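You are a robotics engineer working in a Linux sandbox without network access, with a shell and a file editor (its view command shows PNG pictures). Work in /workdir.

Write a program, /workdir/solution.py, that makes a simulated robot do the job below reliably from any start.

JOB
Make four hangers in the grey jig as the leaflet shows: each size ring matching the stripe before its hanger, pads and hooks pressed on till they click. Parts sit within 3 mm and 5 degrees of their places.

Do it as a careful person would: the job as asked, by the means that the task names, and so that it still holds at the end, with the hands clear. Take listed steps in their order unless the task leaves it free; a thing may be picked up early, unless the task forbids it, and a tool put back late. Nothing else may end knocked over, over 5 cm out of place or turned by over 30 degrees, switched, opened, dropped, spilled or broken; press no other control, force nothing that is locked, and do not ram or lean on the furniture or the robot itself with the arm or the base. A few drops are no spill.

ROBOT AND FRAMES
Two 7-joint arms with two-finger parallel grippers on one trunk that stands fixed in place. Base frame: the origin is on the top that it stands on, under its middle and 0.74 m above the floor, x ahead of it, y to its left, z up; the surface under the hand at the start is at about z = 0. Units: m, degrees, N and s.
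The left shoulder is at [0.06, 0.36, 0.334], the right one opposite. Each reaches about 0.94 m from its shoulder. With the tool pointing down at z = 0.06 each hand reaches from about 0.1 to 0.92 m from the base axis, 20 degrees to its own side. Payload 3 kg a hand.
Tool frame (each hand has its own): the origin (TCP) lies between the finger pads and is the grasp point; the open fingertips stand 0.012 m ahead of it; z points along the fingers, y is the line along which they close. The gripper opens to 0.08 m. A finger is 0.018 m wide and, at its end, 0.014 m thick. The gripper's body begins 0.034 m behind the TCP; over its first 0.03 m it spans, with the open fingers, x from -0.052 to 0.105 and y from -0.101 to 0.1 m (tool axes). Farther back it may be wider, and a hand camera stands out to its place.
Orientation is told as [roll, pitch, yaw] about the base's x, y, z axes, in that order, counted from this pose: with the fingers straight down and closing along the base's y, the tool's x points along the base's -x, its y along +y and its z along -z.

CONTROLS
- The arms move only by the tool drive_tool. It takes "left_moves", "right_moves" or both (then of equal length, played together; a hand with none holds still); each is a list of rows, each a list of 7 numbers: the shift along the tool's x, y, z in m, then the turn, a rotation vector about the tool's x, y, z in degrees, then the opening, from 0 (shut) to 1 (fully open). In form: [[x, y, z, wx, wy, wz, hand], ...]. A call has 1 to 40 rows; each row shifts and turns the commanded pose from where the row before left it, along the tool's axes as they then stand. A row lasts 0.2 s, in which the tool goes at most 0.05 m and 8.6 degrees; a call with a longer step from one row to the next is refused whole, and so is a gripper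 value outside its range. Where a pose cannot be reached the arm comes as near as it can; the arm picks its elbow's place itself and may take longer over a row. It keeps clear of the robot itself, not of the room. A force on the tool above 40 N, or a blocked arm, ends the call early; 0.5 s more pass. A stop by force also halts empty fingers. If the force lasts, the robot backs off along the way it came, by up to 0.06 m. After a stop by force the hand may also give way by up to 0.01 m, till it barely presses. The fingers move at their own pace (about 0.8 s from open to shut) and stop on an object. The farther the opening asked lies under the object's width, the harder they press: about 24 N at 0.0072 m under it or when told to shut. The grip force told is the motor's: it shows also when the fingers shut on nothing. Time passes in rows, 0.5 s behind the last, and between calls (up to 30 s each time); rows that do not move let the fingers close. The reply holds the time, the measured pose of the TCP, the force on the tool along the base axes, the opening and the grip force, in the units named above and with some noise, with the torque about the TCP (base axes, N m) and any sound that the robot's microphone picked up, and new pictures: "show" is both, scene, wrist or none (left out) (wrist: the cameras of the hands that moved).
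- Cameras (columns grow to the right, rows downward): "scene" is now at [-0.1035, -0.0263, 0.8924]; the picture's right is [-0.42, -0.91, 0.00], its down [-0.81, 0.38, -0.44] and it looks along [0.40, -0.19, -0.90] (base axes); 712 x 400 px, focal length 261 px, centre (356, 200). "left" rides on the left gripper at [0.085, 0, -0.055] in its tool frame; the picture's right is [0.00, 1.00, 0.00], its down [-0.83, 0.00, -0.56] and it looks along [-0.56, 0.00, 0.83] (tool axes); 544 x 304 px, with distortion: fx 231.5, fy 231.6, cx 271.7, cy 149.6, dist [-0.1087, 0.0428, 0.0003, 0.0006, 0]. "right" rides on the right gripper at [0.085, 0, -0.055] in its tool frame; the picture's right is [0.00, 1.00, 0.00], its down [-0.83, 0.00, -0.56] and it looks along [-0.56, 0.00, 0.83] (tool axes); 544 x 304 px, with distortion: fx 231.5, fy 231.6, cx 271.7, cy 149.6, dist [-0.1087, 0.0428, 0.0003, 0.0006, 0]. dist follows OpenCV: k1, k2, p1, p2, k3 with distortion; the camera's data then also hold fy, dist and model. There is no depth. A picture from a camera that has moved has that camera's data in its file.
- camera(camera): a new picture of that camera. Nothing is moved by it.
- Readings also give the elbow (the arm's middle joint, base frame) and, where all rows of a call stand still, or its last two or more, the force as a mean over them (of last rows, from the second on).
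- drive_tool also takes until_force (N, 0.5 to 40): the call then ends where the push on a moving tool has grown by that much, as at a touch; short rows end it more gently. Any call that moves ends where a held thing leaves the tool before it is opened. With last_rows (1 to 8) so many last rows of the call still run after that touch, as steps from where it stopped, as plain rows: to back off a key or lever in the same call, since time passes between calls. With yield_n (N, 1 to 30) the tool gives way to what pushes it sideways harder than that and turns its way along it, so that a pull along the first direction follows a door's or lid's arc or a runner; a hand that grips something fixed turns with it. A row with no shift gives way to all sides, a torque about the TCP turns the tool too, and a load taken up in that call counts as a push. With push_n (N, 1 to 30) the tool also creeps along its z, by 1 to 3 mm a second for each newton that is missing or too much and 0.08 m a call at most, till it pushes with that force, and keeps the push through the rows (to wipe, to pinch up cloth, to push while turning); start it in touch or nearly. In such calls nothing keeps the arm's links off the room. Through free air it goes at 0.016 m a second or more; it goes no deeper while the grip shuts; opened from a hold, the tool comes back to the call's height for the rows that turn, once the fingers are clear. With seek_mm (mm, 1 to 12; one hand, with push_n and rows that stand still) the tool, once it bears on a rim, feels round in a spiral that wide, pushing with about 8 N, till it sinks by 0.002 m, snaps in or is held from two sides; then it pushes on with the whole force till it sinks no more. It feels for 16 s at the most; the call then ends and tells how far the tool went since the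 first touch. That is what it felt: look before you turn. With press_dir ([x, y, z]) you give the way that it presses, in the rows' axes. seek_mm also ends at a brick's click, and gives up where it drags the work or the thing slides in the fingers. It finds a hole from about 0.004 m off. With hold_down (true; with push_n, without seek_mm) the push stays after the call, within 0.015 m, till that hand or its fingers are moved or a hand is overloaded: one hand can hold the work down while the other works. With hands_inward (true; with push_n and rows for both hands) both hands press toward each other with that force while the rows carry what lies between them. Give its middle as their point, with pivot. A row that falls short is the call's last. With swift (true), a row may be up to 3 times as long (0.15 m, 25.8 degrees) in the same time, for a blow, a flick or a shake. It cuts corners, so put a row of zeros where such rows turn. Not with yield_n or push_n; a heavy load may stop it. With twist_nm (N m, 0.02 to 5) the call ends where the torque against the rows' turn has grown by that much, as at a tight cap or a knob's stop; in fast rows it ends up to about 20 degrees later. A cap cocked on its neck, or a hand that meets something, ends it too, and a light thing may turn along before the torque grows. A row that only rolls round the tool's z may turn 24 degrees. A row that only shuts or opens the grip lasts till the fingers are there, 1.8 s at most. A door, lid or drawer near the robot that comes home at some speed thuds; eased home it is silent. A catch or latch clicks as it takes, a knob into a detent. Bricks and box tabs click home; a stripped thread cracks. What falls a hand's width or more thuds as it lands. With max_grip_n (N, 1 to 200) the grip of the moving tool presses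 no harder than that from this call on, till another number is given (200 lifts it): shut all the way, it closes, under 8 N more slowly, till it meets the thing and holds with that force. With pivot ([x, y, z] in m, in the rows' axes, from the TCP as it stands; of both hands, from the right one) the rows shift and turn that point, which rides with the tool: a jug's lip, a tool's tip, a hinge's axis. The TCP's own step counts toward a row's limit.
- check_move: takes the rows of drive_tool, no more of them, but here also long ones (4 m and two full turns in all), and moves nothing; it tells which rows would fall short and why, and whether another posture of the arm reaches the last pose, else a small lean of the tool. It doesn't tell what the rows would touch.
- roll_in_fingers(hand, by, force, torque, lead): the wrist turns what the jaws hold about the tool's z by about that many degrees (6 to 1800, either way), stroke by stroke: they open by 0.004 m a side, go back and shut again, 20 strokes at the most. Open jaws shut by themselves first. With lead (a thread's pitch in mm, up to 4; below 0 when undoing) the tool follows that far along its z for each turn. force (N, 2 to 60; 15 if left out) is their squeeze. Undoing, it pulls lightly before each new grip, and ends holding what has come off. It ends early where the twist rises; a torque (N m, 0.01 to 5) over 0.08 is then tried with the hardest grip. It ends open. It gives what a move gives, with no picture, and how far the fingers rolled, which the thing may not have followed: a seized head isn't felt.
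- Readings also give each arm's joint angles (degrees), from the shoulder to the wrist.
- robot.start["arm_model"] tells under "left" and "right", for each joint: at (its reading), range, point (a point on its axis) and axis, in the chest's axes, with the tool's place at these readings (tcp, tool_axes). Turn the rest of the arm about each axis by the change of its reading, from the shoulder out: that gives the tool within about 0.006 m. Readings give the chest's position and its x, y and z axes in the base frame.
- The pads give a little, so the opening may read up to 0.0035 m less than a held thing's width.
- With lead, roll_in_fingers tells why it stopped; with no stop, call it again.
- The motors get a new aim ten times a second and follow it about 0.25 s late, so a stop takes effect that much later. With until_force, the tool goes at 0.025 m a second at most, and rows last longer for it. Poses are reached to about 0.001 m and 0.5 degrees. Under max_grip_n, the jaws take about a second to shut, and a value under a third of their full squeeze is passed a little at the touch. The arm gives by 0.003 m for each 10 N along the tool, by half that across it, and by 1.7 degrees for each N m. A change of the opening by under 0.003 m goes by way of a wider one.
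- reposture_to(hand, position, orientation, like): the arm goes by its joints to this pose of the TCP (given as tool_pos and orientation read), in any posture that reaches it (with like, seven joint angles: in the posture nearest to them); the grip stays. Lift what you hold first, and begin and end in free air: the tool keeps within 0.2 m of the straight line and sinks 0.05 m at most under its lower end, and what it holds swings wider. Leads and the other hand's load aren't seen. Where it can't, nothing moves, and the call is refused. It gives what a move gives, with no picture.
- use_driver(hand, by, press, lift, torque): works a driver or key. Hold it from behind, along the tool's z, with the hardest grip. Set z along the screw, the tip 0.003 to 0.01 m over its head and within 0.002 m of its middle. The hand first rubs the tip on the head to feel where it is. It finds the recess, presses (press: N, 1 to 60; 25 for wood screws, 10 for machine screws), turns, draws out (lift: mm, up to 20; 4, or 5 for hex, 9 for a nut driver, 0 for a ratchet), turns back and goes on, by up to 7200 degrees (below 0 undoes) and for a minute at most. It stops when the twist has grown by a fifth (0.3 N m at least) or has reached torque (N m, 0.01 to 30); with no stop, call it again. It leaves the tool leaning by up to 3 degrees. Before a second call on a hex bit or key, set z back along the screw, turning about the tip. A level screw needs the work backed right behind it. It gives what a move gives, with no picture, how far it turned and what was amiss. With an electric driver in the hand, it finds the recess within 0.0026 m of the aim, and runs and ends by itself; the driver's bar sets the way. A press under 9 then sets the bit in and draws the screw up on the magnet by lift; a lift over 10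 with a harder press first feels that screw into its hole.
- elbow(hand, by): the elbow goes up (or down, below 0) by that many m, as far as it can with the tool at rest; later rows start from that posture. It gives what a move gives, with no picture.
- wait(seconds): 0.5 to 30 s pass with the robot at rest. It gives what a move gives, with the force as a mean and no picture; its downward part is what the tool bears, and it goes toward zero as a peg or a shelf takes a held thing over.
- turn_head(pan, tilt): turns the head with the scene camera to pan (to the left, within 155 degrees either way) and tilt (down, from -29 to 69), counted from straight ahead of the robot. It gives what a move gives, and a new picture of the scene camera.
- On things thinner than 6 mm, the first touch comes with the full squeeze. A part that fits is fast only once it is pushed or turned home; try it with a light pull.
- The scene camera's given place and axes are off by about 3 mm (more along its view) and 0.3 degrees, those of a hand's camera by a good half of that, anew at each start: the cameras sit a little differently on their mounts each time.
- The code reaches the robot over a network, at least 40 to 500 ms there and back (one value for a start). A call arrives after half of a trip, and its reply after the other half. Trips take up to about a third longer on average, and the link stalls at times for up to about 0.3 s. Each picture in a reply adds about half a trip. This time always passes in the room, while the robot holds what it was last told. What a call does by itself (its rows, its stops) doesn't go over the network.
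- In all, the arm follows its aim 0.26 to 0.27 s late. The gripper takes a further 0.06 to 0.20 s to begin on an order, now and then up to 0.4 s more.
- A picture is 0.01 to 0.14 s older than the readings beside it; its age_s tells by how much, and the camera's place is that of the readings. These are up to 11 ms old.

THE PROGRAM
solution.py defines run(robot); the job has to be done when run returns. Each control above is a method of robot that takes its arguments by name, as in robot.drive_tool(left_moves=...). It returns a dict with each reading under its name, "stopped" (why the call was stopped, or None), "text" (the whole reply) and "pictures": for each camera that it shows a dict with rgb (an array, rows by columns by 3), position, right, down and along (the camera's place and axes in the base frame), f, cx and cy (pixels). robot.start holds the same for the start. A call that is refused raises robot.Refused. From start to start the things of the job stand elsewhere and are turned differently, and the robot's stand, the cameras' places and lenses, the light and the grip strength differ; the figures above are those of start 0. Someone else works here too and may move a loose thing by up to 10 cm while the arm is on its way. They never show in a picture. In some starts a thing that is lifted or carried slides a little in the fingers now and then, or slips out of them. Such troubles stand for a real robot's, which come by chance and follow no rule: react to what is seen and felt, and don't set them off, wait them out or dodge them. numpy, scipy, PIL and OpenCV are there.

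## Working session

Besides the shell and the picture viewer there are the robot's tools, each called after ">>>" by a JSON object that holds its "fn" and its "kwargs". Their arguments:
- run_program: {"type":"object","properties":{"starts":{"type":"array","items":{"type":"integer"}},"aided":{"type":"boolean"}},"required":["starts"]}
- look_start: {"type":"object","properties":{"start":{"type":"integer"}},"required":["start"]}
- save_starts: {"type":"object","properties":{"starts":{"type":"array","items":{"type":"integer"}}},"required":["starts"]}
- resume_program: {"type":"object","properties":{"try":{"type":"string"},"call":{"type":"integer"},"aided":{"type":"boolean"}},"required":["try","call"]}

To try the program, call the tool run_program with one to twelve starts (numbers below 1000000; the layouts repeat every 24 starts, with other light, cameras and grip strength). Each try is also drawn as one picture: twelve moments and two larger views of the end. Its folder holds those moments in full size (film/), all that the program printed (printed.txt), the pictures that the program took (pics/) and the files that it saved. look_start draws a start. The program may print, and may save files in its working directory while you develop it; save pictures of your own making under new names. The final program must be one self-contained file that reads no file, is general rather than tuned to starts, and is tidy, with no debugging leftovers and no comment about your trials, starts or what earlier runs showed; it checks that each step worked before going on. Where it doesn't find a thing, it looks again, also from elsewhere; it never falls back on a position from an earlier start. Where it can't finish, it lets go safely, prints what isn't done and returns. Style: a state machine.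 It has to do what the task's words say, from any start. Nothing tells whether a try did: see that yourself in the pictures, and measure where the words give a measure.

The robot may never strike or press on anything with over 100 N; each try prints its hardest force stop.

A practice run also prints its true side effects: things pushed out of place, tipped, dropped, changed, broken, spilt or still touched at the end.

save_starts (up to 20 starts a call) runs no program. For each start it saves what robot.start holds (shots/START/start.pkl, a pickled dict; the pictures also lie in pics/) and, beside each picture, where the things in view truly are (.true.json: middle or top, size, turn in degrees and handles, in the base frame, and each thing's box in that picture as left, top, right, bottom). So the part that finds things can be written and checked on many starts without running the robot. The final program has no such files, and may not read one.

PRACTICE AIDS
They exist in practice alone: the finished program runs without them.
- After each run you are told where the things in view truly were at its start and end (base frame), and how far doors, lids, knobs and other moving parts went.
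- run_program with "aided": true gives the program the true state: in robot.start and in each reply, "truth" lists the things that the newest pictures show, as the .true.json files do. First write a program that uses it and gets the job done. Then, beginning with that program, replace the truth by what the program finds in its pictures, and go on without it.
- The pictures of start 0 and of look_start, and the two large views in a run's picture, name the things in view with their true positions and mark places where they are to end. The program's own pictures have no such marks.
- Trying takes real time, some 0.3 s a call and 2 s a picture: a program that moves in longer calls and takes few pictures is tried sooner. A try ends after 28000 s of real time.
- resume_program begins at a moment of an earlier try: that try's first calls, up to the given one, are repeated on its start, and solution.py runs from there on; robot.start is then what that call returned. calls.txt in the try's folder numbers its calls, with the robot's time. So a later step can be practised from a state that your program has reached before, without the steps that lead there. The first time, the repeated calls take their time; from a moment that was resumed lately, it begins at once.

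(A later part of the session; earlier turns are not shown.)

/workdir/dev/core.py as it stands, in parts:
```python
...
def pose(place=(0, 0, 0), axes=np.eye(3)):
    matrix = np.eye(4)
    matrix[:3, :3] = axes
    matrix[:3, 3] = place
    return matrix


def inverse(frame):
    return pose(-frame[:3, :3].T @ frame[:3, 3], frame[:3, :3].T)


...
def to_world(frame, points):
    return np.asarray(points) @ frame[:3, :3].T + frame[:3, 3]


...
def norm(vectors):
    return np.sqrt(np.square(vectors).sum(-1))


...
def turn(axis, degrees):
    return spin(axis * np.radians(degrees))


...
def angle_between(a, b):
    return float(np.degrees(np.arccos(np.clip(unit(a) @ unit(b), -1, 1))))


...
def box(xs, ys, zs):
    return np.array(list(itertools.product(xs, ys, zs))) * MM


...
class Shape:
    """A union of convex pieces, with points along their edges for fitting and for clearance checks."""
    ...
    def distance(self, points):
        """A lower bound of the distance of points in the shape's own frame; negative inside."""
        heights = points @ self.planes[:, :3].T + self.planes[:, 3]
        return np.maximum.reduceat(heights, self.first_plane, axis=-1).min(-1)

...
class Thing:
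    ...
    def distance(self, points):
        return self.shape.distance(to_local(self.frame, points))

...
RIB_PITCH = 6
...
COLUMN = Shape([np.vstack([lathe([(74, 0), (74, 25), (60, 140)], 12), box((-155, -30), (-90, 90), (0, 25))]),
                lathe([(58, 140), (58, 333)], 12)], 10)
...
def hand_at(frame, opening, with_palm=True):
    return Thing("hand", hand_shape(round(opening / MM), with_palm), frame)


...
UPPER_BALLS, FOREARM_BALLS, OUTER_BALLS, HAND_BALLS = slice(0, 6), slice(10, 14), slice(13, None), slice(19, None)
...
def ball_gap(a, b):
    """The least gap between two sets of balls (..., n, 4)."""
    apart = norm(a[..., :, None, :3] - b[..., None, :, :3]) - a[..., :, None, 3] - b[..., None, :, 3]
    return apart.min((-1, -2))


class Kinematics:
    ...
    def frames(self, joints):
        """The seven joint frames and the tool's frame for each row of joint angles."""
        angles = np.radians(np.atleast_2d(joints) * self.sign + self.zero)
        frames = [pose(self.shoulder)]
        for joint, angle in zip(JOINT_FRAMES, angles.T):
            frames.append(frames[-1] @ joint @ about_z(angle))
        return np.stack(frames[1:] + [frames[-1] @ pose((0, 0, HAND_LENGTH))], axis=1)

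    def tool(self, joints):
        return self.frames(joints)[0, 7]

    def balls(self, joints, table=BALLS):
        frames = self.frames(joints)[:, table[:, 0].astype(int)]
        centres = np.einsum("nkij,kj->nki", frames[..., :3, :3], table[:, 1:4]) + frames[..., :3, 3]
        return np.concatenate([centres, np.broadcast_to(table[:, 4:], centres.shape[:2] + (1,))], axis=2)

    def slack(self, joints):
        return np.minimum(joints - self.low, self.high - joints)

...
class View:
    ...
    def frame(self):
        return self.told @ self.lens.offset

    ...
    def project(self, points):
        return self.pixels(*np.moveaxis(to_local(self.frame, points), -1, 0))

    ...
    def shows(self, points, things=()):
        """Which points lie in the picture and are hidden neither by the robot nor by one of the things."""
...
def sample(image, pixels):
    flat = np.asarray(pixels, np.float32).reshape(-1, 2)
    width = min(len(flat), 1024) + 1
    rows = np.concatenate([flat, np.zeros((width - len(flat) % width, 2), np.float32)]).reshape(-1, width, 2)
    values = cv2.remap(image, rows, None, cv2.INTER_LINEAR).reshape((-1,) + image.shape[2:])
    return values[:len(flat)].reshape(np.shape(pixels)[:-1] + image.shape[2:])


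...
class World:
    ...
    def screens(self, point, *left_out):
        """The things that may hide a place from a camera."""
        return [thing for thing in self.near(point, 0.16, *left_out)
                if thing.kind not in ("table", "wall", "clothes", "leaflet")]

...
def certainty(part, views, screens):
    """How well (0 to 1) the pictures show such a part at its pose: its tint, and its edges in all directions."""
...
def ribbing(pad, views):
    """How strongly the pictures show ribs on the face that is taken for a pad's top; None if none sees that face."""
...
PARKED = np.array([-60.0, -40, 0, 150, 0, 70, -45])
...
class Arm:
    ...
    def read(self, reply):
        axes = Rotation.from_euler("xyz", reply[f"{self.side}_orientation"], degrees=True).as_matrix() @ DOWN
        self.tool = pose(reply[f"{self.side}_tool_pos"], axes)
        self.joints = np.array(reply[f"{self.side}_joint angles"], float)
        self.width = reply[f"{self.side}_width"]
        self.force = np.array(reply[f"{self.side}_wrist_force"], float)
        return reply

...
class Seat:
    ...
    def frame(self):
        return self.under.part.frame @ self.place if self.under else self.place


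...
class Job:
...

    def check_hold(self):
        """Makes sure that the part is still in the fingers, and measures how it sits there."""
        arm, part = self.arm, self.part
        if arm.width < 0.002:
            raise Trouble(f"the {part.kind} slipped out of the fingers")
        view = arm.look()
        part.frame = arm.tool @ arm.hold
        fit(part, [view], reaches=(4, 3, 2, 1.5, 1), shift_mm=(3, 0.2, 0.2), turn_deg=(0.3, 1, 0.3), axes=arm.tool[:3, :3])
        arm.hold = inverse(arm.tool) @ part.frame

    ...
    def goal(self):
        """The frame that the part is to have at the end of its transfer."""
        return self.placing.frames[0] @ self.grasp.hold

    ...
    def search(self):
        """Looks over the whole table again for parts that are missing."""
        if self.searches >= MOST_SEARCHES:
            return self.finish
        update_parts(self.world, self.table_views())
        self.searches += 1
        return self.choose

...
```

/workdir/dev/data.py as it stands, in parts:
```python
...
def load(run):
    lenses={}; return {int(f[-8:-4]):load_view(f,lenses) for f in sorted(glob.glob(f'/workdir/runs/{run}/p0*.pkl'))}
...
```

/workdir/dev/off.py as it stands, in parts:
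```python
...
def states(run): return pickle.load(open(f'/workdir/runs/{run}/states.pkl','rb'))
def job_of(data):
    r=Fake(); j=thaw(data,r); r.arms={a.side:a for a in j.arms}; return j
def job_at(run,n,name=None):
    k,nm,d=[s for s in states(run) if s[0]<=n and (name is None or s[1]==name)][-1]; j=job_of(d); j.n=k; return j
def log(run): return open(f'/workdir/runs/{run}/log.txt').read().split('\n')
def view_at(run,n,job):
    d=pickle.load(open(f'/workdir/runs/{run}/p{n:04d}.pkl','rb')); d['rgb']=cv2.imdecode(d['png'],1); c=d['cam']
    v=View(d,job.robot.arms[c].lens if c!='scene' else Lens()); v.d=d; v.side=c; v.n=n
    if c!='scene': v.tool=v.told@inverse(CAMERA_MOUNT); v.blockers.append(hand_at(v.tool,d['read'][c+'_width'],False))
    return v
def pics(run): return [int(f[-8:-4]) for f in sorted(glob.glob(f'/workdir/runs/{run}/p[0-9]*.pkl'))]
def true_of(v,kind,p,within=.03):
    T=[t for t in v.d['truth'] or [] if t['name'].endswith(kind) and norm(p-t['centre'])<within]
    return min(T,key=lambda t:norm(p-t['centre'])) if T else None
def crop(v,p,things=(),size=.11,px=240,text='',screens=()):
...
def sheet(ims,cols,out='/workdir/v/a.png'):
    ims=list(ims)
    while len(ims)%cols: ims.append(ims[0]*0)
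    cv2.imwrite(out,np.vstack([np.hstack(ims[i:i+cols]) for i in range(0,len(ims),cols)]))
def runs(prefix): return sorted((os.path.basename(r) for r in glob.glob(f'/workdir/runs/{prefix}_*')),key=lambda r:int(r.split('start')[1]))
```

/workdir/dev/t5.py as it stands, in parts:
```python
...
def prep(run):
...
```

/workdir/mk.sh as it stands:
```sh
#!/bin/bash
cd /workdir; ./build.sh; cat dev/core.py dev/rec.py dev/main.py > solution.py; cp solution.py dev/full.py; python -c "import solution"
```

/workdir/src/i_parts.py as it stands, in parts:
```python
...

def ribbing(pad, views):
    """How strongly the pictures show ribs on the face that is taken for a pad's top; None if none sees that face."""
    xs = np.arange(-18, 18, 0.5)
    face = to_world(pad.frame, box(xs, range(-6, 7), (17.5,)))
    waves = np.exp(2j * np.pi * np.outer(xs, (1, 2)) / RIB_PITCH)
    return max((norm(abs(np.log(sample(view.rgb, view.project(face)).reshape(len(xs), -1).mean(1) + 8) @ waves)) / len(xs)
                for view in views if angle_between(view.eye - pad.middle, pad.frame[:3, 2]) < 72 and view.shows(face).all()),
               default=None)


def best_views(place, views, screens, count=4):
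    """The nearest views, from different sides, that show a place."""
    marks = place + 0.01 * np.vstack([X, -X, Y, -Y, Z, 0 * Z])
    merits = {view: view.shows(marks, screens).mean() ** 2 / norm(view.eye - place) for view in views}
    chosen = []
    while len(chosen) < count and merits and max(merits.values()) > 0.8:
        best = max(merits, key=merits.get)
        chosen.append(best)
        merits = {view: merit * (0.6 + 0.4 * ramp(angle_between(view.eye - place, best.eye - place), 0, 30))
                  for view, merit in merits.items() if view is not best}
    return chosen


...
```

```bash
cd /workdir/dev && tail -3 ../runs/019_start27/log.txt | cut -c1-260; cat > a6.py <<'E'
from off import *
j=job_at('014_start3',100); a=j.arms[1]; K=a.kinematics; out=[]
for f in glob.glob('/workdir/runs/019*/sw.pkl'):
  for q0,q1,got,ok,held in pickle.load(open(f,'rb')):
    P=np.linspace(q0,q1,40); F=K.frames(P)[:,7]; up=F[:,2,:3]; B=K.balls(P)
    A=np.array([angle_between(u,up[0]) for u in up]); b=np.array([angle_between(u,up[-1]) for u in up]); t=np.array([angle_between(u,-Z) for u in up])
    tcp=np.concatenate([F[:,None,:3,3],np.zeros((40,1,1))],2)
    g=[t[0],t[-1],t.max()-t[[0,-1]].max(),A.max()-A[-1],((A+b-A[-1])/2).max(),1000*ball_gap(B[:,UPPER_BALLS],B[:,OUTER_BALLS]).min()]+[1000*min((m.distance(B[:,10:,:3])-B[:,10:,3]).min() for m in ms) for ms in(j.world.mounts[1:],j.world.mounts[:1])]+[K.slack(q1).min(),abs(got-q1).max() if ok else 0]
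    out.append((held,ok,[round(x) for x in g]))
print('t0 t1 over overA off self col post slack err')
for held in(True,False):
    for ok in(False,True):
        S=sorted([o[2] for o in out if o[0]==held and o[1]==ok],key=lambda g:g[2]); print('held',held,'ok',ok,len(S))
        print(*(S[:16] if not ok else S[-12:] if held else []),sep=' ')
        if ok: print(' minself',sorted(S,key=lambda g:g[5])[:4],'\n mincol',sorted(S,key=lambda g:g[6])[:4],'\n err',sorted(g[-1] for g in S)[-15:])
E
python a6.py | tr -d ','
```

```text
58 repos r  202.4 [0.3119, 0.1958, 0.1589] [-0.1, 0.0, 110.5] [0.3, 0.6, 0.1] 0.0204  
59 repos r  207.2 [0.3248, -0.2063, 0.1949] [0.2, 0.0, -147.9] [0.7, 0.4, -0.3] 0.0204  
60 repos r  213.9 [0.3499, -0.1018, 0.1393] [0.1, -0.2, -47.1] [0.1, 0.3, -0.2] 0.0 stopped (right hand): the held thing left the tool; the commanded pose is now the measured one {'heard': 'thud'}
t0 t1 over overA off self col post slack err
held True ok False 18
[24 0 0 8 8 55 110 228 43 0] [35 35 0 35 35 88 134 29 6 0] [50 35 0 1 2 84 141 194 22 0] [12 50 1 1 6 19 90 297 11 0] [12 35 2 1 20 24 57 204 6 0] [12 12 4 28 28 174 157 159 33 0] [24 24 4 1 12 146 138 233 37 0] [0 24 6 6 14 111 103 99 10 0] [24 24 7 2 14 74 109 262 12 0] [24 0 8 0 9 18 57 272 5 0] [0 24 8 8 24 40 48 219 3 0] [12 35 9 0 31 54 108 366 10 0] [24 24 10 44 44 73 89 45 13 0] [24 12 16 4 16 45 48 156 6 0] [24 35 20 2 31 55 110 211 8 0] [0 12 20 20 23 82 134 264 6 0]
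held True ok True 132
[24 24 5 14 14 120 129 25 14 1] [0 0 5 5 5 81 100 136 12 1] [12 0 5 0 7 91 117 32 5 4] [0 0 5 5 5 19 52 302 9 1] [35 35 5 15 15 54 67 166 3 5] [50 24 8 13 28 117 132 117 7 1] [0 0 8 8 8 69 98 352 6 5] [0 0 10 11 11 104 106 87 21 5] [0 0 13 13 13 112 100 123 3 1] [24 24 13 13 13 74 136 249 2 5] [0 0 15 15 15 111 132 180 37 1] [0 0 35 34 35 50 95 111 2 3]
 minself [[24 12 0 0 1 18 57 275 3 3] [0 0 5 5 5 19 52 302 9 1] [0 24 1 1 12 20 54 386 9 0] [24 50 0 0 2 21 68 275 13 4]] 
 mincol [[0 0 5 5 5 19 52 302 9 1] [0 24 1 1 12 20 54 386 9 0] [0 35 0 0 4 26 55 56 5 3] [35 12 0 1 8 32 57 48 19 2]] 
 err [5 5 5 5 5 5 5 6 6 6 6 7 7 11 14]
held False ok False 0

held False ok True 70

 minself [[12 24 0 16 28 19 43 115 4 10] [0 12 16 16 17 20 39 265 3 1] [24 0 18 18 29 46 99 96 30 5] [12 35 0 0 0 55 69 176 12 2]] 
 mincol [[0 12 16 16 17 20 39 265 3 1] [12 24 0 16 28 19 43 115 4 10] [0 12 8 9 17 63 52 173 3 1] [12 0 0 0 2 66 53 186 6 1]] 
 err [5 5 5 5 5 5 5 6 6 6 7 7 9 9 10]
```

```bash
cd /workdir/dev && cat > a6.py <<'E'
from off import *
j=job_at('014_start3',100); a=j.arms[1]; K=a.kinematics; out=[]
for f in glob.glob('/workdir/runs/019*/sw.pkl'):
  L=[l for l in open(f.replace('sw.pkl','log.txt')) if ' repos r' in l or 'drive' in l]; tm={}; last=0
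  for l in L:
      m=re.search(r' ([\d.]+) \[([-\d.]+), ([-\d.]+), ([-\d.]+)\]',l); tm[tuple(map(float,m.groups()[1:]))]=float(m[1])-last; last=float(m[1])
  for q0,q1,got,ok,held in pickle.load(open(f,'rb')):
    P=np.linspace(q0,q1,40); F=K.frames(P)[:,7]; up=F[:,2,:3]; B=K.balls(P); p=F[:,:3,3]; z=F[:,:3,2]
    t=np.array([angle_between(u,-Z) for u in up])
    dt=tm[min(tm,key=lambda k:norm(p[-1]-k))] if ok else 0
    near=lambda V:max(min(angle_between(u,V[0]),angle_between(u,V[-1])) for u in V)-angle_between(V[0],V[-1])/2
    g=[t[0],t[-1],t.max()-t[[0,-1]].max(),near(up),near(z),1000*(p[[0,-1],2].min()-p[:,2].min()),1000*norm(p-np.linspace(p[0],p[-1],40)).max(),1000*p[:,2].min(),abs(q1-q0).max(),10*dt]
    out.append((held,ok,[round(x) for x in g]))
print('t0 t1 over offup offz sink dev zmin dq dt')
S=sorted([o[2] for o in out if o[0] and not o[1]],key=lambda g:g[2]); print('REF',*S)
S=[o[2] for o in out if o[0] and o[1]]
for i in(2,5,6): print('OK',i,*sorted(S,key=lambda g:-g[i])[:8])
E
python a6.py | tr -d ','
```

```text
t0 t1 over offup offz sink dev zmin dq dt
REF [24 0 0 0 0 28 154 163 116 0] [35 35 0 35 22 17 150 125 189 0] [50 35 0 1 0 0 86 184 106 0] [12 50 1 0 3 0 108 159 144 0] [12 35 2 17 10 0 99 191 235 0] [12 12 4 28 4 0 138 179 223 0] [24 24 4 11 0 0 29 132 100 0] [0 24 6 13 7 0 105 167 124 0] [24 24 7 14 4 0 48 134 183 0] [24 0 8 0 10 0 31 131 97 0] [0 24 8 20 0 0 91 139 141 0] [12 35 9 21 1 0 119 132 168 0] [24 24 10 44 9 0 135 177 242 0] [24 12 16 10 11 0 143 178 200 0] [24 35 20 29 13 6 158 152 193 0] [0 12 20 20 26 0 167 159 150 0] [12 24 26 28 16 0 156 135 104 0] [12 12 35 36 29 0 145 144 115 0]
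OK 2 [0 0 35 34 35 10 148 146 253 72] [0 0 15 15 15 0 71 145 169 58] [0 0 13 13 13 12 45 147 167 48] [24 24 13 13 8 0 53 132 110 49] [0 0 10 11 11 0 84 161 155 54] [50 24 8 27 11 0 70 185 151 55] [0 0 8 8 8 0 99 155 116 40] [0 12 5 1 3 0 82 132 116 41]
OK 5 [24 0 0 0 0 36 50 161 113 42] [24 35 0 0 3 28 54 140 85 29] [0 24 0 0 0 25 34 165 86 35] [24 24 5 14 5 21 144 157 116 49] [24 50 0 0 1 21 50 153 64 29] [50 50 2 13 5 20 42 151 65 29] [0 50 0 4 0 15 56 146 100 42] [24 24 0 1 3 14 28 173 54 31]
OK 6 [0 35 0 3 3 0 169 188 160 57] [24 0 4 0 0 0 166 186 161 55] [24 0 0 3 0 0 163 168 208 61] [24 50 0 8 4 0 162 150 113 42] [0 0 3 3 3 0 158 205 181 53] [0 24 0 12 11 0 157 188 169 57] [12 0 5 4 11 0 156 132 223 73] [24 12 0 5 3 0 156 164 263 73]
```

```bash
cd /workdir/dev && cat > a7.py <<'E'
from off import *
j=job_at('014_start0',100); D=[d for d in pickle.load(open('/tmp/keep.pkl','rb')) if d[4] and d[3] is not None and 'meet' in d[1]]
foot=Shape(COLUMN.pieces[:1],10); shaft=Shape(COLUMN.pieces[1:],10); G=[]
for side,why,T,q,k,sh in D:
    a=j.robot.arms[side]; m=j.world.mounts[k]; own=(k==1)==(side=='left'); B=a.kinematics.balls(q)[0]; U=B[:6] if own else a.other.kinematics.balls(PARKED)[0,:6]
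    H=to_world(T,hand_at(T,.08).shape.points); o=m.frame[:3,3]; W=B[14:19]
    G.append([own,'other' in why,foot.distance(H-o).min(),(foot.distance(W[:,:3]-o)-W[:,3]).min(),shaft.distance(H-o).min(),(shaft.distance(W[:,:3]-o)-W[:,3]).min(),ball_gap(U,B[19:]),ball_gap(U,W)])
G=np.array(G); G[:,2:]*=1000; G=G.round().astype(int)
print('foot-hand',np.percentile(G[G[:,2]<55,2],[0,10,25,50,75,90,95,100]),(G[:,2]<55).sum())
print('own other footH footW shaftH shaftW upH upW'); R=G[G[:,2]>=50]; print(*[r.tolist() for r in R[np.lexsort(R.T[::-1])]])
E
python a7.py | tr -d ','
```

```text
foot-hand [12.  26.1 30.  35.  42.  45.  49.  54. ] 152
own other footH footW shaftH shaftW upH upW
[0 0 103 76 104 68 179 55] [0 1 51 118 48 104 83 33] [0 1 54 102 30 72 14 17] [0 1 54 112 40 92 -8 28] [0 1 55 91 7 83 43 45] [0 1 60 129 67 88 100 45] [0 1 61 89 65 77 113 23] [0 1 61 109 49 88 11 21] [0 1 61 135 61 128 75 64] [0 1 66 113 57 92 6 34] [0 1 66 114 45 79 8 18] [0 1 69 41 73 35 129 31] [0 1 70 105 48 77 32 8] [0 1 74 106 51 69 5 25] [0 1 74 138 69 63 28 -2] [0 1 81 102 71 72 58 17] [0 1 83 102 77 75 39 24] [0 1 88 104 82 83 45 20] [0 1 88 106 83 85 57 22] [0 1 91 106 85 86 32 19] [0 1 99 126 94 60 30 -1] [0 1 101 65 99 54 132 12] [0 1 105 82 100 67 106 9] [0 1 107 131 102 68 79 -4] [0 1 112 172 104 92 82 27] [0 1 113 172 108 72 66 6] [0 1 115 172 110 73 65 7] [0 1 136 132 108 76 61 14] [0 1 137 122 138 63 101 -5] [0 1 142 159 143 141 106 72] [1 0 51 112 51 62 89 68] [1 0 56 127 47 59 75 27] [1 0 57 125 58 69 81 47] [1 0 66 145 58 56 91 26] [1 0 69 139 65 80 78 82] [1 0 70 133 62 59 69 61] [1 0 73 119 33 72 41 78] [1 0 75 76 84 67 211 90] [1 0 87 122 94 67 113 39] [1 0 93 135 85 68 96 57] [1 0 95 137 87 66 109 68] [1 0 100 142 92 59 100 49]
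```

```bash
cd /workdir/dev && cat > a8.py <<'E'
from off import *
run='014_start1'; S=states(run); P=pics(run); ims=[]
for i,(n,name,d) in enumerate(S):
    if name=='plan' and n in(292,319) or name=='plan' and 335<n<350 or name=='plan' and 430<n<445:
        j=job_of(d); n0=S[i-1][0]; p=j.part; V=[view_at(run,k,j) for k in P if n0<k<=n]; V2=[view_at(run,k,j) for k in P if k>n][:2]
        mid=pose(p.shape.middle); rolled=[replace(p,frame=p.frame@mid@pose(axes=turn(X,r))@inverse(mid)) for r in(0,90,180,270)]
        print(n,[(round(g.tilt),round(certainty(g,V,[]),2),ribbing(g,V) and round(float(ribbing(g,V)),3)) for g in rolled])
        row=[crop(v,p.middle,size=.07,px=220,text=str(v.n)) for v in V+V2[:1]]+[crop(V2[1],V2[1].tool[:3,3],size=.07,px=220)]; ims+=row+[row[0]*0]*(5-len(row))
sheet(ims,5)
E
python a8.py
```

```text
292 [(90, 0.55, None), (180, 0.32, None), (90, 0.44, 0.01), (0, 0.35, 0.012)]
319 [(90, 0.59, 0.02), (0, 0.39, 0.003), (90, 0.67, None), (180, 0.27, None)]
341 [(0, 0.48, 0.027), (90, 0.46, 0.003), (180, 0.54, None), (90, 0.39, None)]
438 [(0, 0.42, 0.037), (90, 0.37, 0.01), (180, 0.66, None), (90, 0.36, 0.001)]
```

View /workdir/v/a.png

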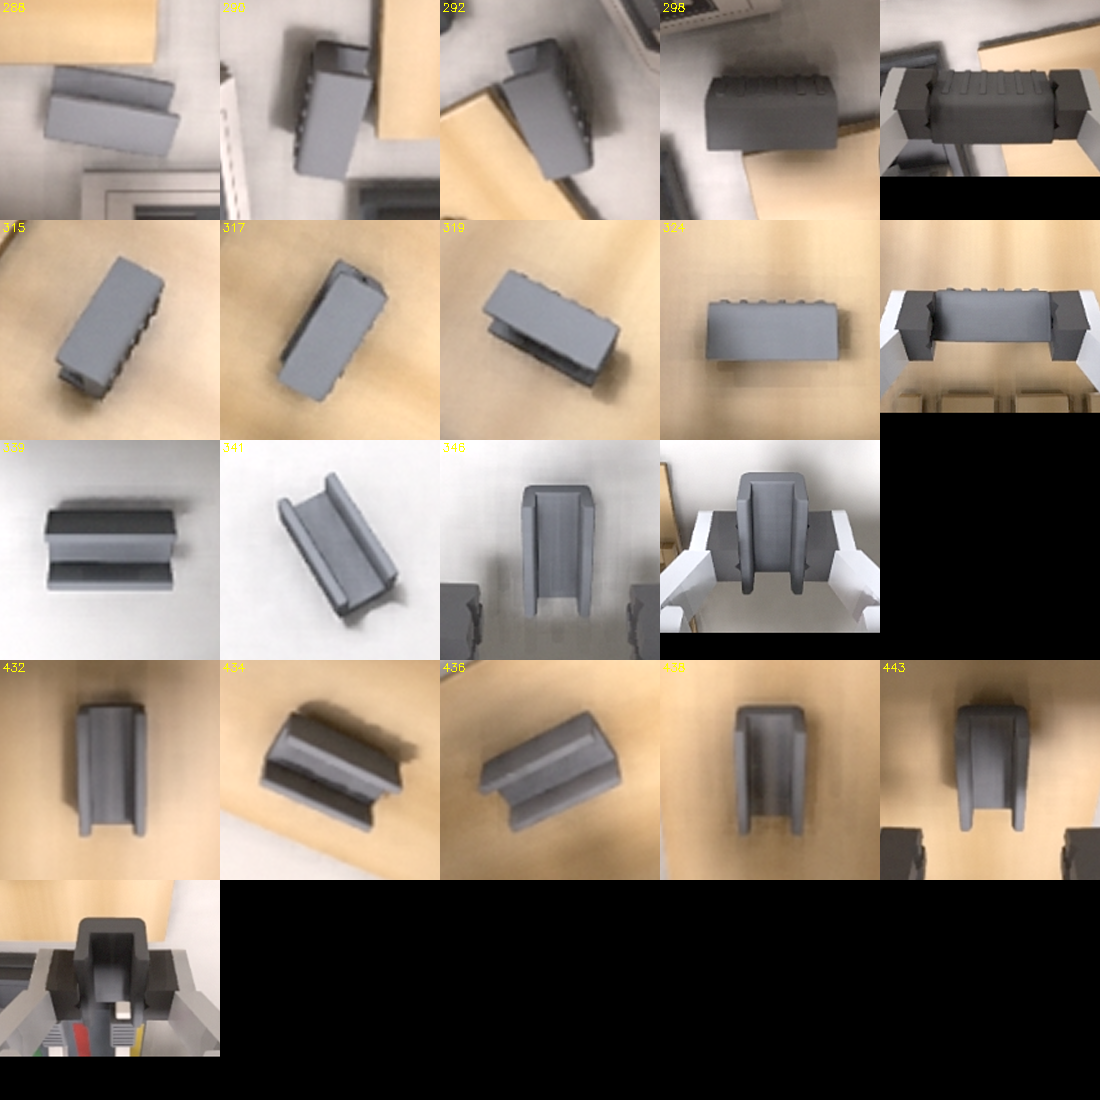

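```bash
cd /workdir && python - <<'E'
p='src/i_parts.py'; s=open(p).read()
a=s.index('def ribbing'); b=s.index('def best_views')
s=s[:a]+'''def ribbing(pad, views):
    """How strongly the pictures show ribs on the face that is taken for a pad's top; None if none sees that face."""
    face = to_world(pad.frame, box(np.arange(-18, 18, 0.5), range(-6, 7), (17.5,)))
    strengths = []
    for view in views:
        if angle_between(view.eye - pad.middle, pad.frame[:3, 2]) < 72 and view.shows(face).all():
            ribs = np.log(sample(view.rgb, view.project(face)).reshape(6, 2 * RIB_PITCH, -1).mean(2) + 8)
            waves = np.fft.rfft(ribs - np.linspace(0, 1, 2 * RIB_PITCH) * np.gradient(ribs.mean(1))[:, None])[:, 1:3]
            strengths.append(norm(np.median(np.hstack([waves.real, waves.imag]), 0)) / (2 * RIB_PITCH))
    return max(strengths, default=None)


'''+s[b:]
open(p,'w').write(s)
E
./mk.sh; cd dev; cat > a9.py <<'E'
from off import *
rows=[]
for run in runs('014'):
  S=states(run); P=pics(run)
  for i,(n,name,d) in enumerate(S):
    if name=='plan':
        j=job_of(d); n0=S[i-1][0]; p=j.part
        if p.kind!='pad': continue
        V=[view_at(run,k,j) for k in P if n0<k<=n][-3:]
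        mid=pose(p.shape.middle); rolled=[replace(p,frame=p.frame@mid@pose(axes=turn(X,r))@inverse(mid)) for r in(0,90,180,270)]
        sc=j.world.screens(p.middle,p)
        print(run[-1],n,round(p.tilt),' '.join(f"{100*certainty(g,V,sc):.0f}/{'-' if ribbing(g,V) is None else round(1000*ribbing(g,V))}" for g in rolled),end=' | ')
E
python a9.py
cat > a10.py <<'E'
from off import *
ims=[]
for run in runs(sys.argv[1]):
  S=states(run); P=pics(run)
  for i,(n,name,d) in enumerate(S[:-1]):
    if name=='check_hold' and n+1 in P and S[i-1][1]=='carry' and S[i-2][1]=='pick':
        j=job_of(d); v=view_at(run,n+1,j); p=j.part; a=j.arm; prior=replace(p,frame=v.tool@a.hold); post=replace(p,frame=v.tool@job_of(S[i+1][2]).arm.hold)
        t=true_of(v,p.kind,prior.middle)
        if t: print(run[-1],n,p.kind[0],*[(1000*(t['centre']-x.middle)@v.tool[:3,:3]).round(1) for x in(prior,post)],end=' | ')
        if p.kind!='body' and len(ims)<15: ims.append(crop(v,prior.middle,[post],size=.07,px=220,text=run[-1]+' '+str(n)))
sheet(ims,5)
E
echo; python a10.py 014 | sed 's/  */ /g'
```

```text
0 151 0 68/54 40/- 47/- 36/- | 0 175 3 67/31 41/3 43/- 45/- | 0 200 0 61/27 37/- 41/- 34/1 | 0 226 0 67/26 38/- 46/- 46/6 | 0 243 0 60/35 38/- 48/- 42/- | 0 253 0 66/53 43/3 41/- 40/- | 0 284 1 61/29 40/1 39/- 40/- | 0 309 0 54/43 37/- 36/- 38/2 | 0 330 4 63/63 43/2 45/- 37/2 | 0 358 0 41/14 23/3 32/- 23/3 | 0 373 0 64/35 32/- 44/- 35/- | 0 384 0 68/26 47/7 41/- 42/- | 0 400 0 39/15 23/6 31/- 22/4 | 0 405 0 62/28 35/- 38/- 34/- | 0 414 0 62/35 37/- 45/- 35/- | 0 429 0 41/37 25/2 32/- 23/- | 0 441 0 64/37 32/- 45/- 35/- | 0 454 0 62/28 36/- 38/- 35/- | 0 470 0 38/14 24/3 30/- 22/4 | 0 481 0 64/38 38/- 43/- 33/- | 0 505 0 61/41 36/3 38/- 40/2 | 0 533 0 63/29 36/- 39/- 34/- | 0 548 0 37/15 23/4 31/-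 23/2 | 0 574 0 69/30 47/3 41/- 42/- | 0 586 0 63/27 32/- 39/- 34/- | 0 598 0 63/27 34/- 39/- 32/- | 1 153 0 62/43 43/3 42/- 41/3 | 1 179 0 61/70 34/- 39/- 37/1 | 1 202 3 62/52 30/- 36/- 34/2 | 1 227 0 67/63 37/- 38/- 36/2 | 1 254 0 61/49 37/- 44/- 36/- | 1 264 0 65/63 42/1 42/- 42/- | 1 292 90 55/- 32/- 44/2 35/2 | 1 319 90 59/15 39/1 67/- 27/- | 1 341 0 48/4 46/2 54/- 39/- | 1 378 14 62/57 37/4 39/- 36/- | 1 412 0 55/42 35/2 35/- 34/- | 1 438 0 44/17 36/2 67/- 35/3 | 1 474 0 62/48 35/- 44/- 37/- | 1 488 178 67/- 35/2 45/2 34/- | 1 511 90 63/10 19/- 33/3 20/3 | 1 539 2 61/49 32/- 41/- 36/- | 1 549 0 67/54 36/- 47/- 37/1 | 1 563 0 60/47 36/- 46/- 36/- | 1 587 0 61/54 40/- 36/- 44/1 | 1 612 3 70/28 41/2 49/- 44/- | 1 637 1 70/33 33/- 47/- 33/- | 1 674 0 63/40 34/- 41/- 35/- | 3 149 0 63/27 38/- 44/- 35/- | 3 159 2 67/41 30/2 43/- 35/- | 3 170 0 56/33 43/3 42/- 36/- | 
0 60 b [0.6 0.6 0.5] [-0.7 0.5 0.5] | 0 84 b [ 0.8 -0.2 0.1] [-0.1 -0.4 -0. ] | 0 108 b [1. 0.7 0.3] [-0.7 0.5 0.2] | 0 132 b [1.3 0.3 0.6] [-0.3 0.2 0.5] | 0 159 p [ 0.2 -0.1 -0.7] [-0.4 -0.1 -0.7] | 0 183 p [ 0.6 0.1 -2.6] [ 2.7 0.1 -2.6] | 0 208 p [ 0.1 -0.3 -0.8] [ 0.7 -0.2 -0.7] | 0 261 p [ 0.2 -0.4 -0.6] [-0.2 -0.4 -0.7] | 0 292 p [ 0.1 0.5 -0.8] [ 1.3 0.5 -0.8] | 0 490 p [ 1.1 0.2 -0.5] [ 0.1 0.2 -0.5] | 0 513 p [-0.7 -0.5 -0.4] [-0.5 -0.6 -0.5] | 0 556 p [-0.2 -0.3 -1. ] [ 0.3 -0.3 -1. ] | 1 62 b [-0.2 0.2 -0.3] [-0.5 -0.2 -0.4] | 1 85 b [ 0.6 1. -0.2] [ 0.4 0.7 -0.3] | 1 111 b [ 0.5 -0.1 -0.6] [-0. -0.4 -0.7] | 1 137 b [-0.2 -0.2 0.6] [ 0.1 -0.6 0.6] | 1 163 p [-1. -0.5 -0.3] [-0. -0.8 -0.4] | 1 187 p [-0.2 0.4 -0.5] [-0.1 0.3 -0.5] | 1 210 p [ 0.7 -0. -2.3] [ 2.5 0. -2.3] | 1 235 p [-0. -0.1 -0.5] [ 1.1 -0.3 -0.4] | 1 272 p [-0.6 -0.4 -0.6] [ 0.3 -0.6 -0.6] | 1 301 p [ 0. -0. -0.2] [ 1.3 -0. -0.3]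 | 1 327 p [ 0.5 0.4 -0.5] [ 1.5 0.4 -0.5] | 1 349 p [-0.1 -0.3 0.2] [ 0.2 -0.5 0.2] | 1 387 p [-0.2 -0.4 -2.6] [ 2.9 -0.5 -2.6] | 1 420 p [ 0.6 0.2 -0.5] [-0. -0. -0.6] | 1 446 p [ 0.4 -0.1 -0.7] [-2.1 -0.2 -0.7] | 1 496 p [-0.1 0.4 0.4] [-0.5 0.5 0.4] | 1 522 p [ 0.6 0.7 -0.7] [ 2. 0.7 -0.6] | 1 645 p [ 0.5 0.1 -1.7] [ 1.9 -0. -1.7] | 1 682 p [-0.1 -0.1 -0.3] [ 0.9 -0.2 -0.3] | 1 712 r [ 0.1 -0.6 -0.1] [ 0.3 -0.7 -0.1] | 1 739 r [-0.2 -0.2 -0.2] [ 0.9 -0.3 -0.2] | 3 59 b [-0.1 0.3 -1.3] [-0.9 0.1 -1.4] | 3 83 b [-0.5 0.6 -1.1] [-0.8 0.2 -1.1] | 3 107 b [ 0.7 0.4 -0.3] [-1.4 0.1 -0.4] | 3 130 b [0.3 0.3 0.2] [-0.9 -0.1 0.1] | 
```

View /workdir/v/a.png

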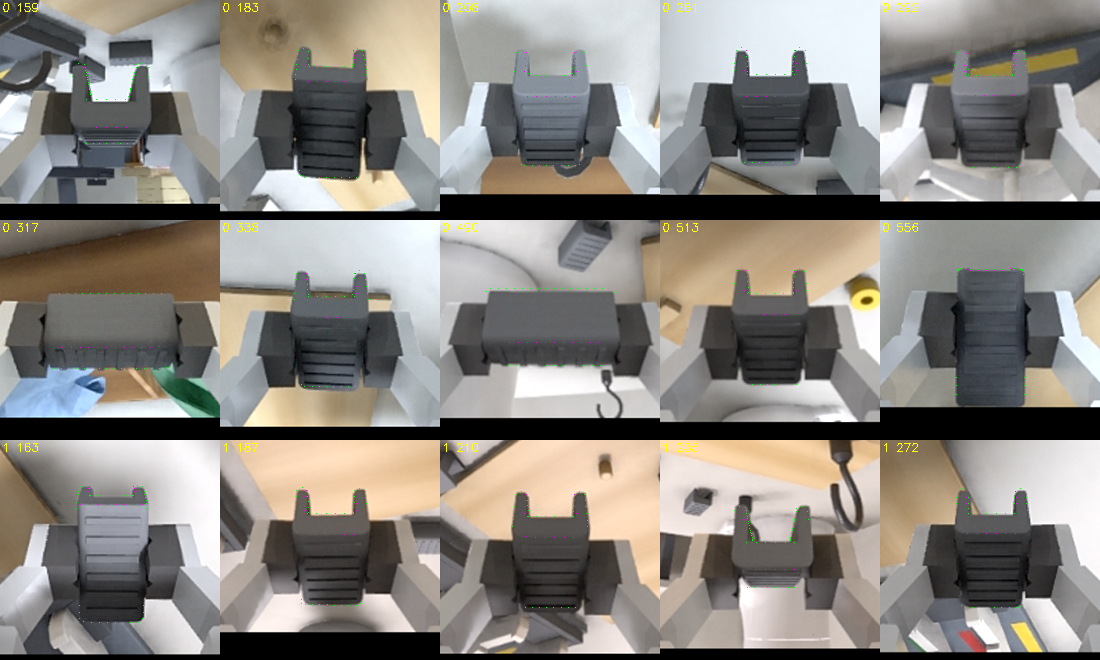

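```bash
cd /workdir && cat > dev/ins.py <<'E'
from off import *
# one line for each insertion: height left over home (mm) and sideways offset after each call
for run in runs(sys.argv[1]):
  if len(sys.argv)>3 and run.split('start')[1] not in sys.argv[3:]: continue
  S=states(run); L={int(l.split()[0]):l for l in log(run) if l[:1].isdigit()}; print('\n'+run,end=': ')
  for i,(n,name,d) in enumerate(S[:-1]):
    if name=='insert':
        j=job_of(d)
        if j.part.kind[0] not in sys.argv[2]: continue
        home=j.goal@inverse(j.arm.hold); o=[]; n1=next((s[0] for s in S[i+1:] if s[1]!='check_hold'),n)
        for k in range(n+2,n1+1):
            l=L[k]; m=re.search(r' [\d.]+ \[([-\d.]+), ([-\d.]+), ([-\d.]+)\]',l)
            if not m: continue
            e=(np.array(m.groups(),float)-home[:3,3])*1000
            o.append(('S' if 'seek' in l else 'P' if 'push_n' in l else 'f')+f"{e[2]:.1f}"+(f"({e[0]:.1f},{e[1]:.1f})" if norm(e[:2])>1 else '')+'*'*('snap' in l)+'!'*('limit at' in l))
        print(n,j.part.kind[0],*o,end=' | ')
E
cd dev; python ins.py 014 bprh; echo; grep -E "^(49[5-7]|69[1-3]) " ../runs/014_start[01]/log.txt | cut -d: -f2- | cut -c1-330 | grep "drive"
```

```text
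014_start0: 66 b f10.3 S-0.4(1.4,1.4) | 90 b f12.4 S-0.1(0.4,1.5) | 114 b f10.3 S-0.4(0.7,1.6) | 138 b f9.8 S-0.2(0.7,1.2) | 165 p f9.8 S0.3* | 189 p f11.6 S-2.3(1.2,2.1)* | 269 p f3.3 S-0.3* | 298 p f-0.6(0.8,-1.0)* | 344 p f-1.2(1.0,0.9)* | 519 p f3.7(0.2,-1.8) S0.0* | 562 p f9.1(-1.2,1.0) S-0.9(1.8,0.5)* | 
014_start1: 68 b f0.1 | 91 b f-0.4 | 117 b f11.2 S-0.3 | 143 b f8.2(0.4,-1.0) S-0.1(1.3,-0.6) | 169 p f0.0(1.1,0.6)* | 192 p f14.7(-0.9,0.5) S0.2* | 216 p f13.2(-1.1,0.6) S-1.7(0.6,2.2)* | 241 p f0.6* | 277 p f3.3 S0.2* | 355 p f9.9 S9.8(-1.7,-2.0) P9.3(-0.9,-2.2) | 393 p f12.9 S2.3(2.3,1.8) P2.2(2.5,2.2) | 425 p f0.7* | 451 p f10.5 S9.8(2.1,1.7) P9.8(2.7,2.8) | 626 p f3.1 S-1.0(1.1,1.5)* | 690 p f9.9 S-0.1(0.4,-1.0)! P-0.6* | 718 r f0.3(1.5,-0.1) | 
014_start3: 65 b f8.6 S-2.0(0.8,0.6) | 89 b f8.4 S-2.3(2.0,0.2) | 113 b f0.8(1.3,0.7) | 136 b f12.3 S-0.2(1.5,1.1) | 
495 drive l  807.3 [0.3004, 0.1289, 0.059] [-0.1, -12.1, -135.3] [-0.9, 0.3, -0.9] 0.0394  
497 drive l {'until_force': 2} 810.9 [0.2994, 0.1315, 0.0221] [-0.1, -12.2, -134.9] [0.0, 0.9, 0.2] 0.0394 stopped in row 14 (left hand): the force on the tool passed its limit at 40 N (the readings are from after the 
495 drive r  743.8 [0.2596, -0.1062, 0.0268] [-2.6, 44.1, 88.4] [0.9, -0.2, 0.9] 0.0206  
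496 drive r  745.4 [0.2591, -0.1052, 0.1025] [-2.6, 44.1, 88.4] [-0.5, 0.4, -0.4] 0.0206  
691 drive l {'until_force': 4} 1027.9 [0.2507, 0.2439, 0.062] [0.3, -0.6, -89.7] [0.5, -0.2, -0.4] 0.0205  
692 drive l {'until_force': 4} 1029.9 [0.249, 0.243, 0.0531] [0.0, -1.2, -89.7] [1.8, 0.1, 2.5] 0.0205 stopped in row 7 (left hand): the force on the tool changed by as much as was asked; the commanded pose now li 
693 drive l {'seek_mm': 4, 'push_n': 18, 'press_dir': [0.018363464191415716, -6.410040743442427e-05, 0.9998313753108703]} 1032.9 [0.2499, 0.2421, 0.0431] [0.4, -1.2, -90.0] [0.5, -0.1, 0.0] 0.0205 stopped in row 3 (left hand): the force on the tool passed its limit at 42 N (the readings are from after the  {'the left tool went s
```

```bash
cd /workdir && (cd dev; python - <<'E'
from off import *
print([(job_at(r,100).world.jig.frame[:2,3]*1000).round(2).tolist() for r in runs('014')],[(pickle.load(open(f,'rb'))[1][0,3]*1000).round(2) for f in glob.glob('../runs/*/prep.pkl')])
E
) ; python - <<'E'
def sub(p,a,b,n=1):
    s=open('/workdir/src/'+p).read(); assert s.count(a)>=1,(p,a); open('/workdir/src/'+p,'w').write(s.replace(a,b) if n==0 else s.replace(a,b,n))
open('/workdir/dev/ed.py','w').write('''def sub(p,a,b):
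    import glob
    p=glob.glob('/workdir/src/'+p+'*')[0] if len(p)==1 else '/workdir/'+p
    s=open(p).read(); assert s.count(a)==1,(p,s.count(a),a); open(p,'w').write(s.replace(a,b))
def block(p,a,b,new):
    """replaces from a up to (not including) b"""
    import glob
    p=glob.glob('/workdir/src/'+p+'*')[0] if len(p)==1 else '/workdir/'+p
    s=open(p).read(); i=s.index(a); k=s.index(b,i) if b else len(s); old=s[i:k]; open(p,'w').write(s[:i]+new+s[k:]); return old
''')
E
```

```text
[[333.87, -160.17], [333.95, 140.28], [334.09, -159.78]] [np.float64(333.74), np.float64(333.76), np.float64(334.07), np.float64(333.78), np.float64(333.8), np.float64(333.97), np.float64(333.58), np.float64(333.72), np.float64(333.69), np.float64(333.98), np.float64(333.91), np.float64(334.31), np.float64(333.73)]
```

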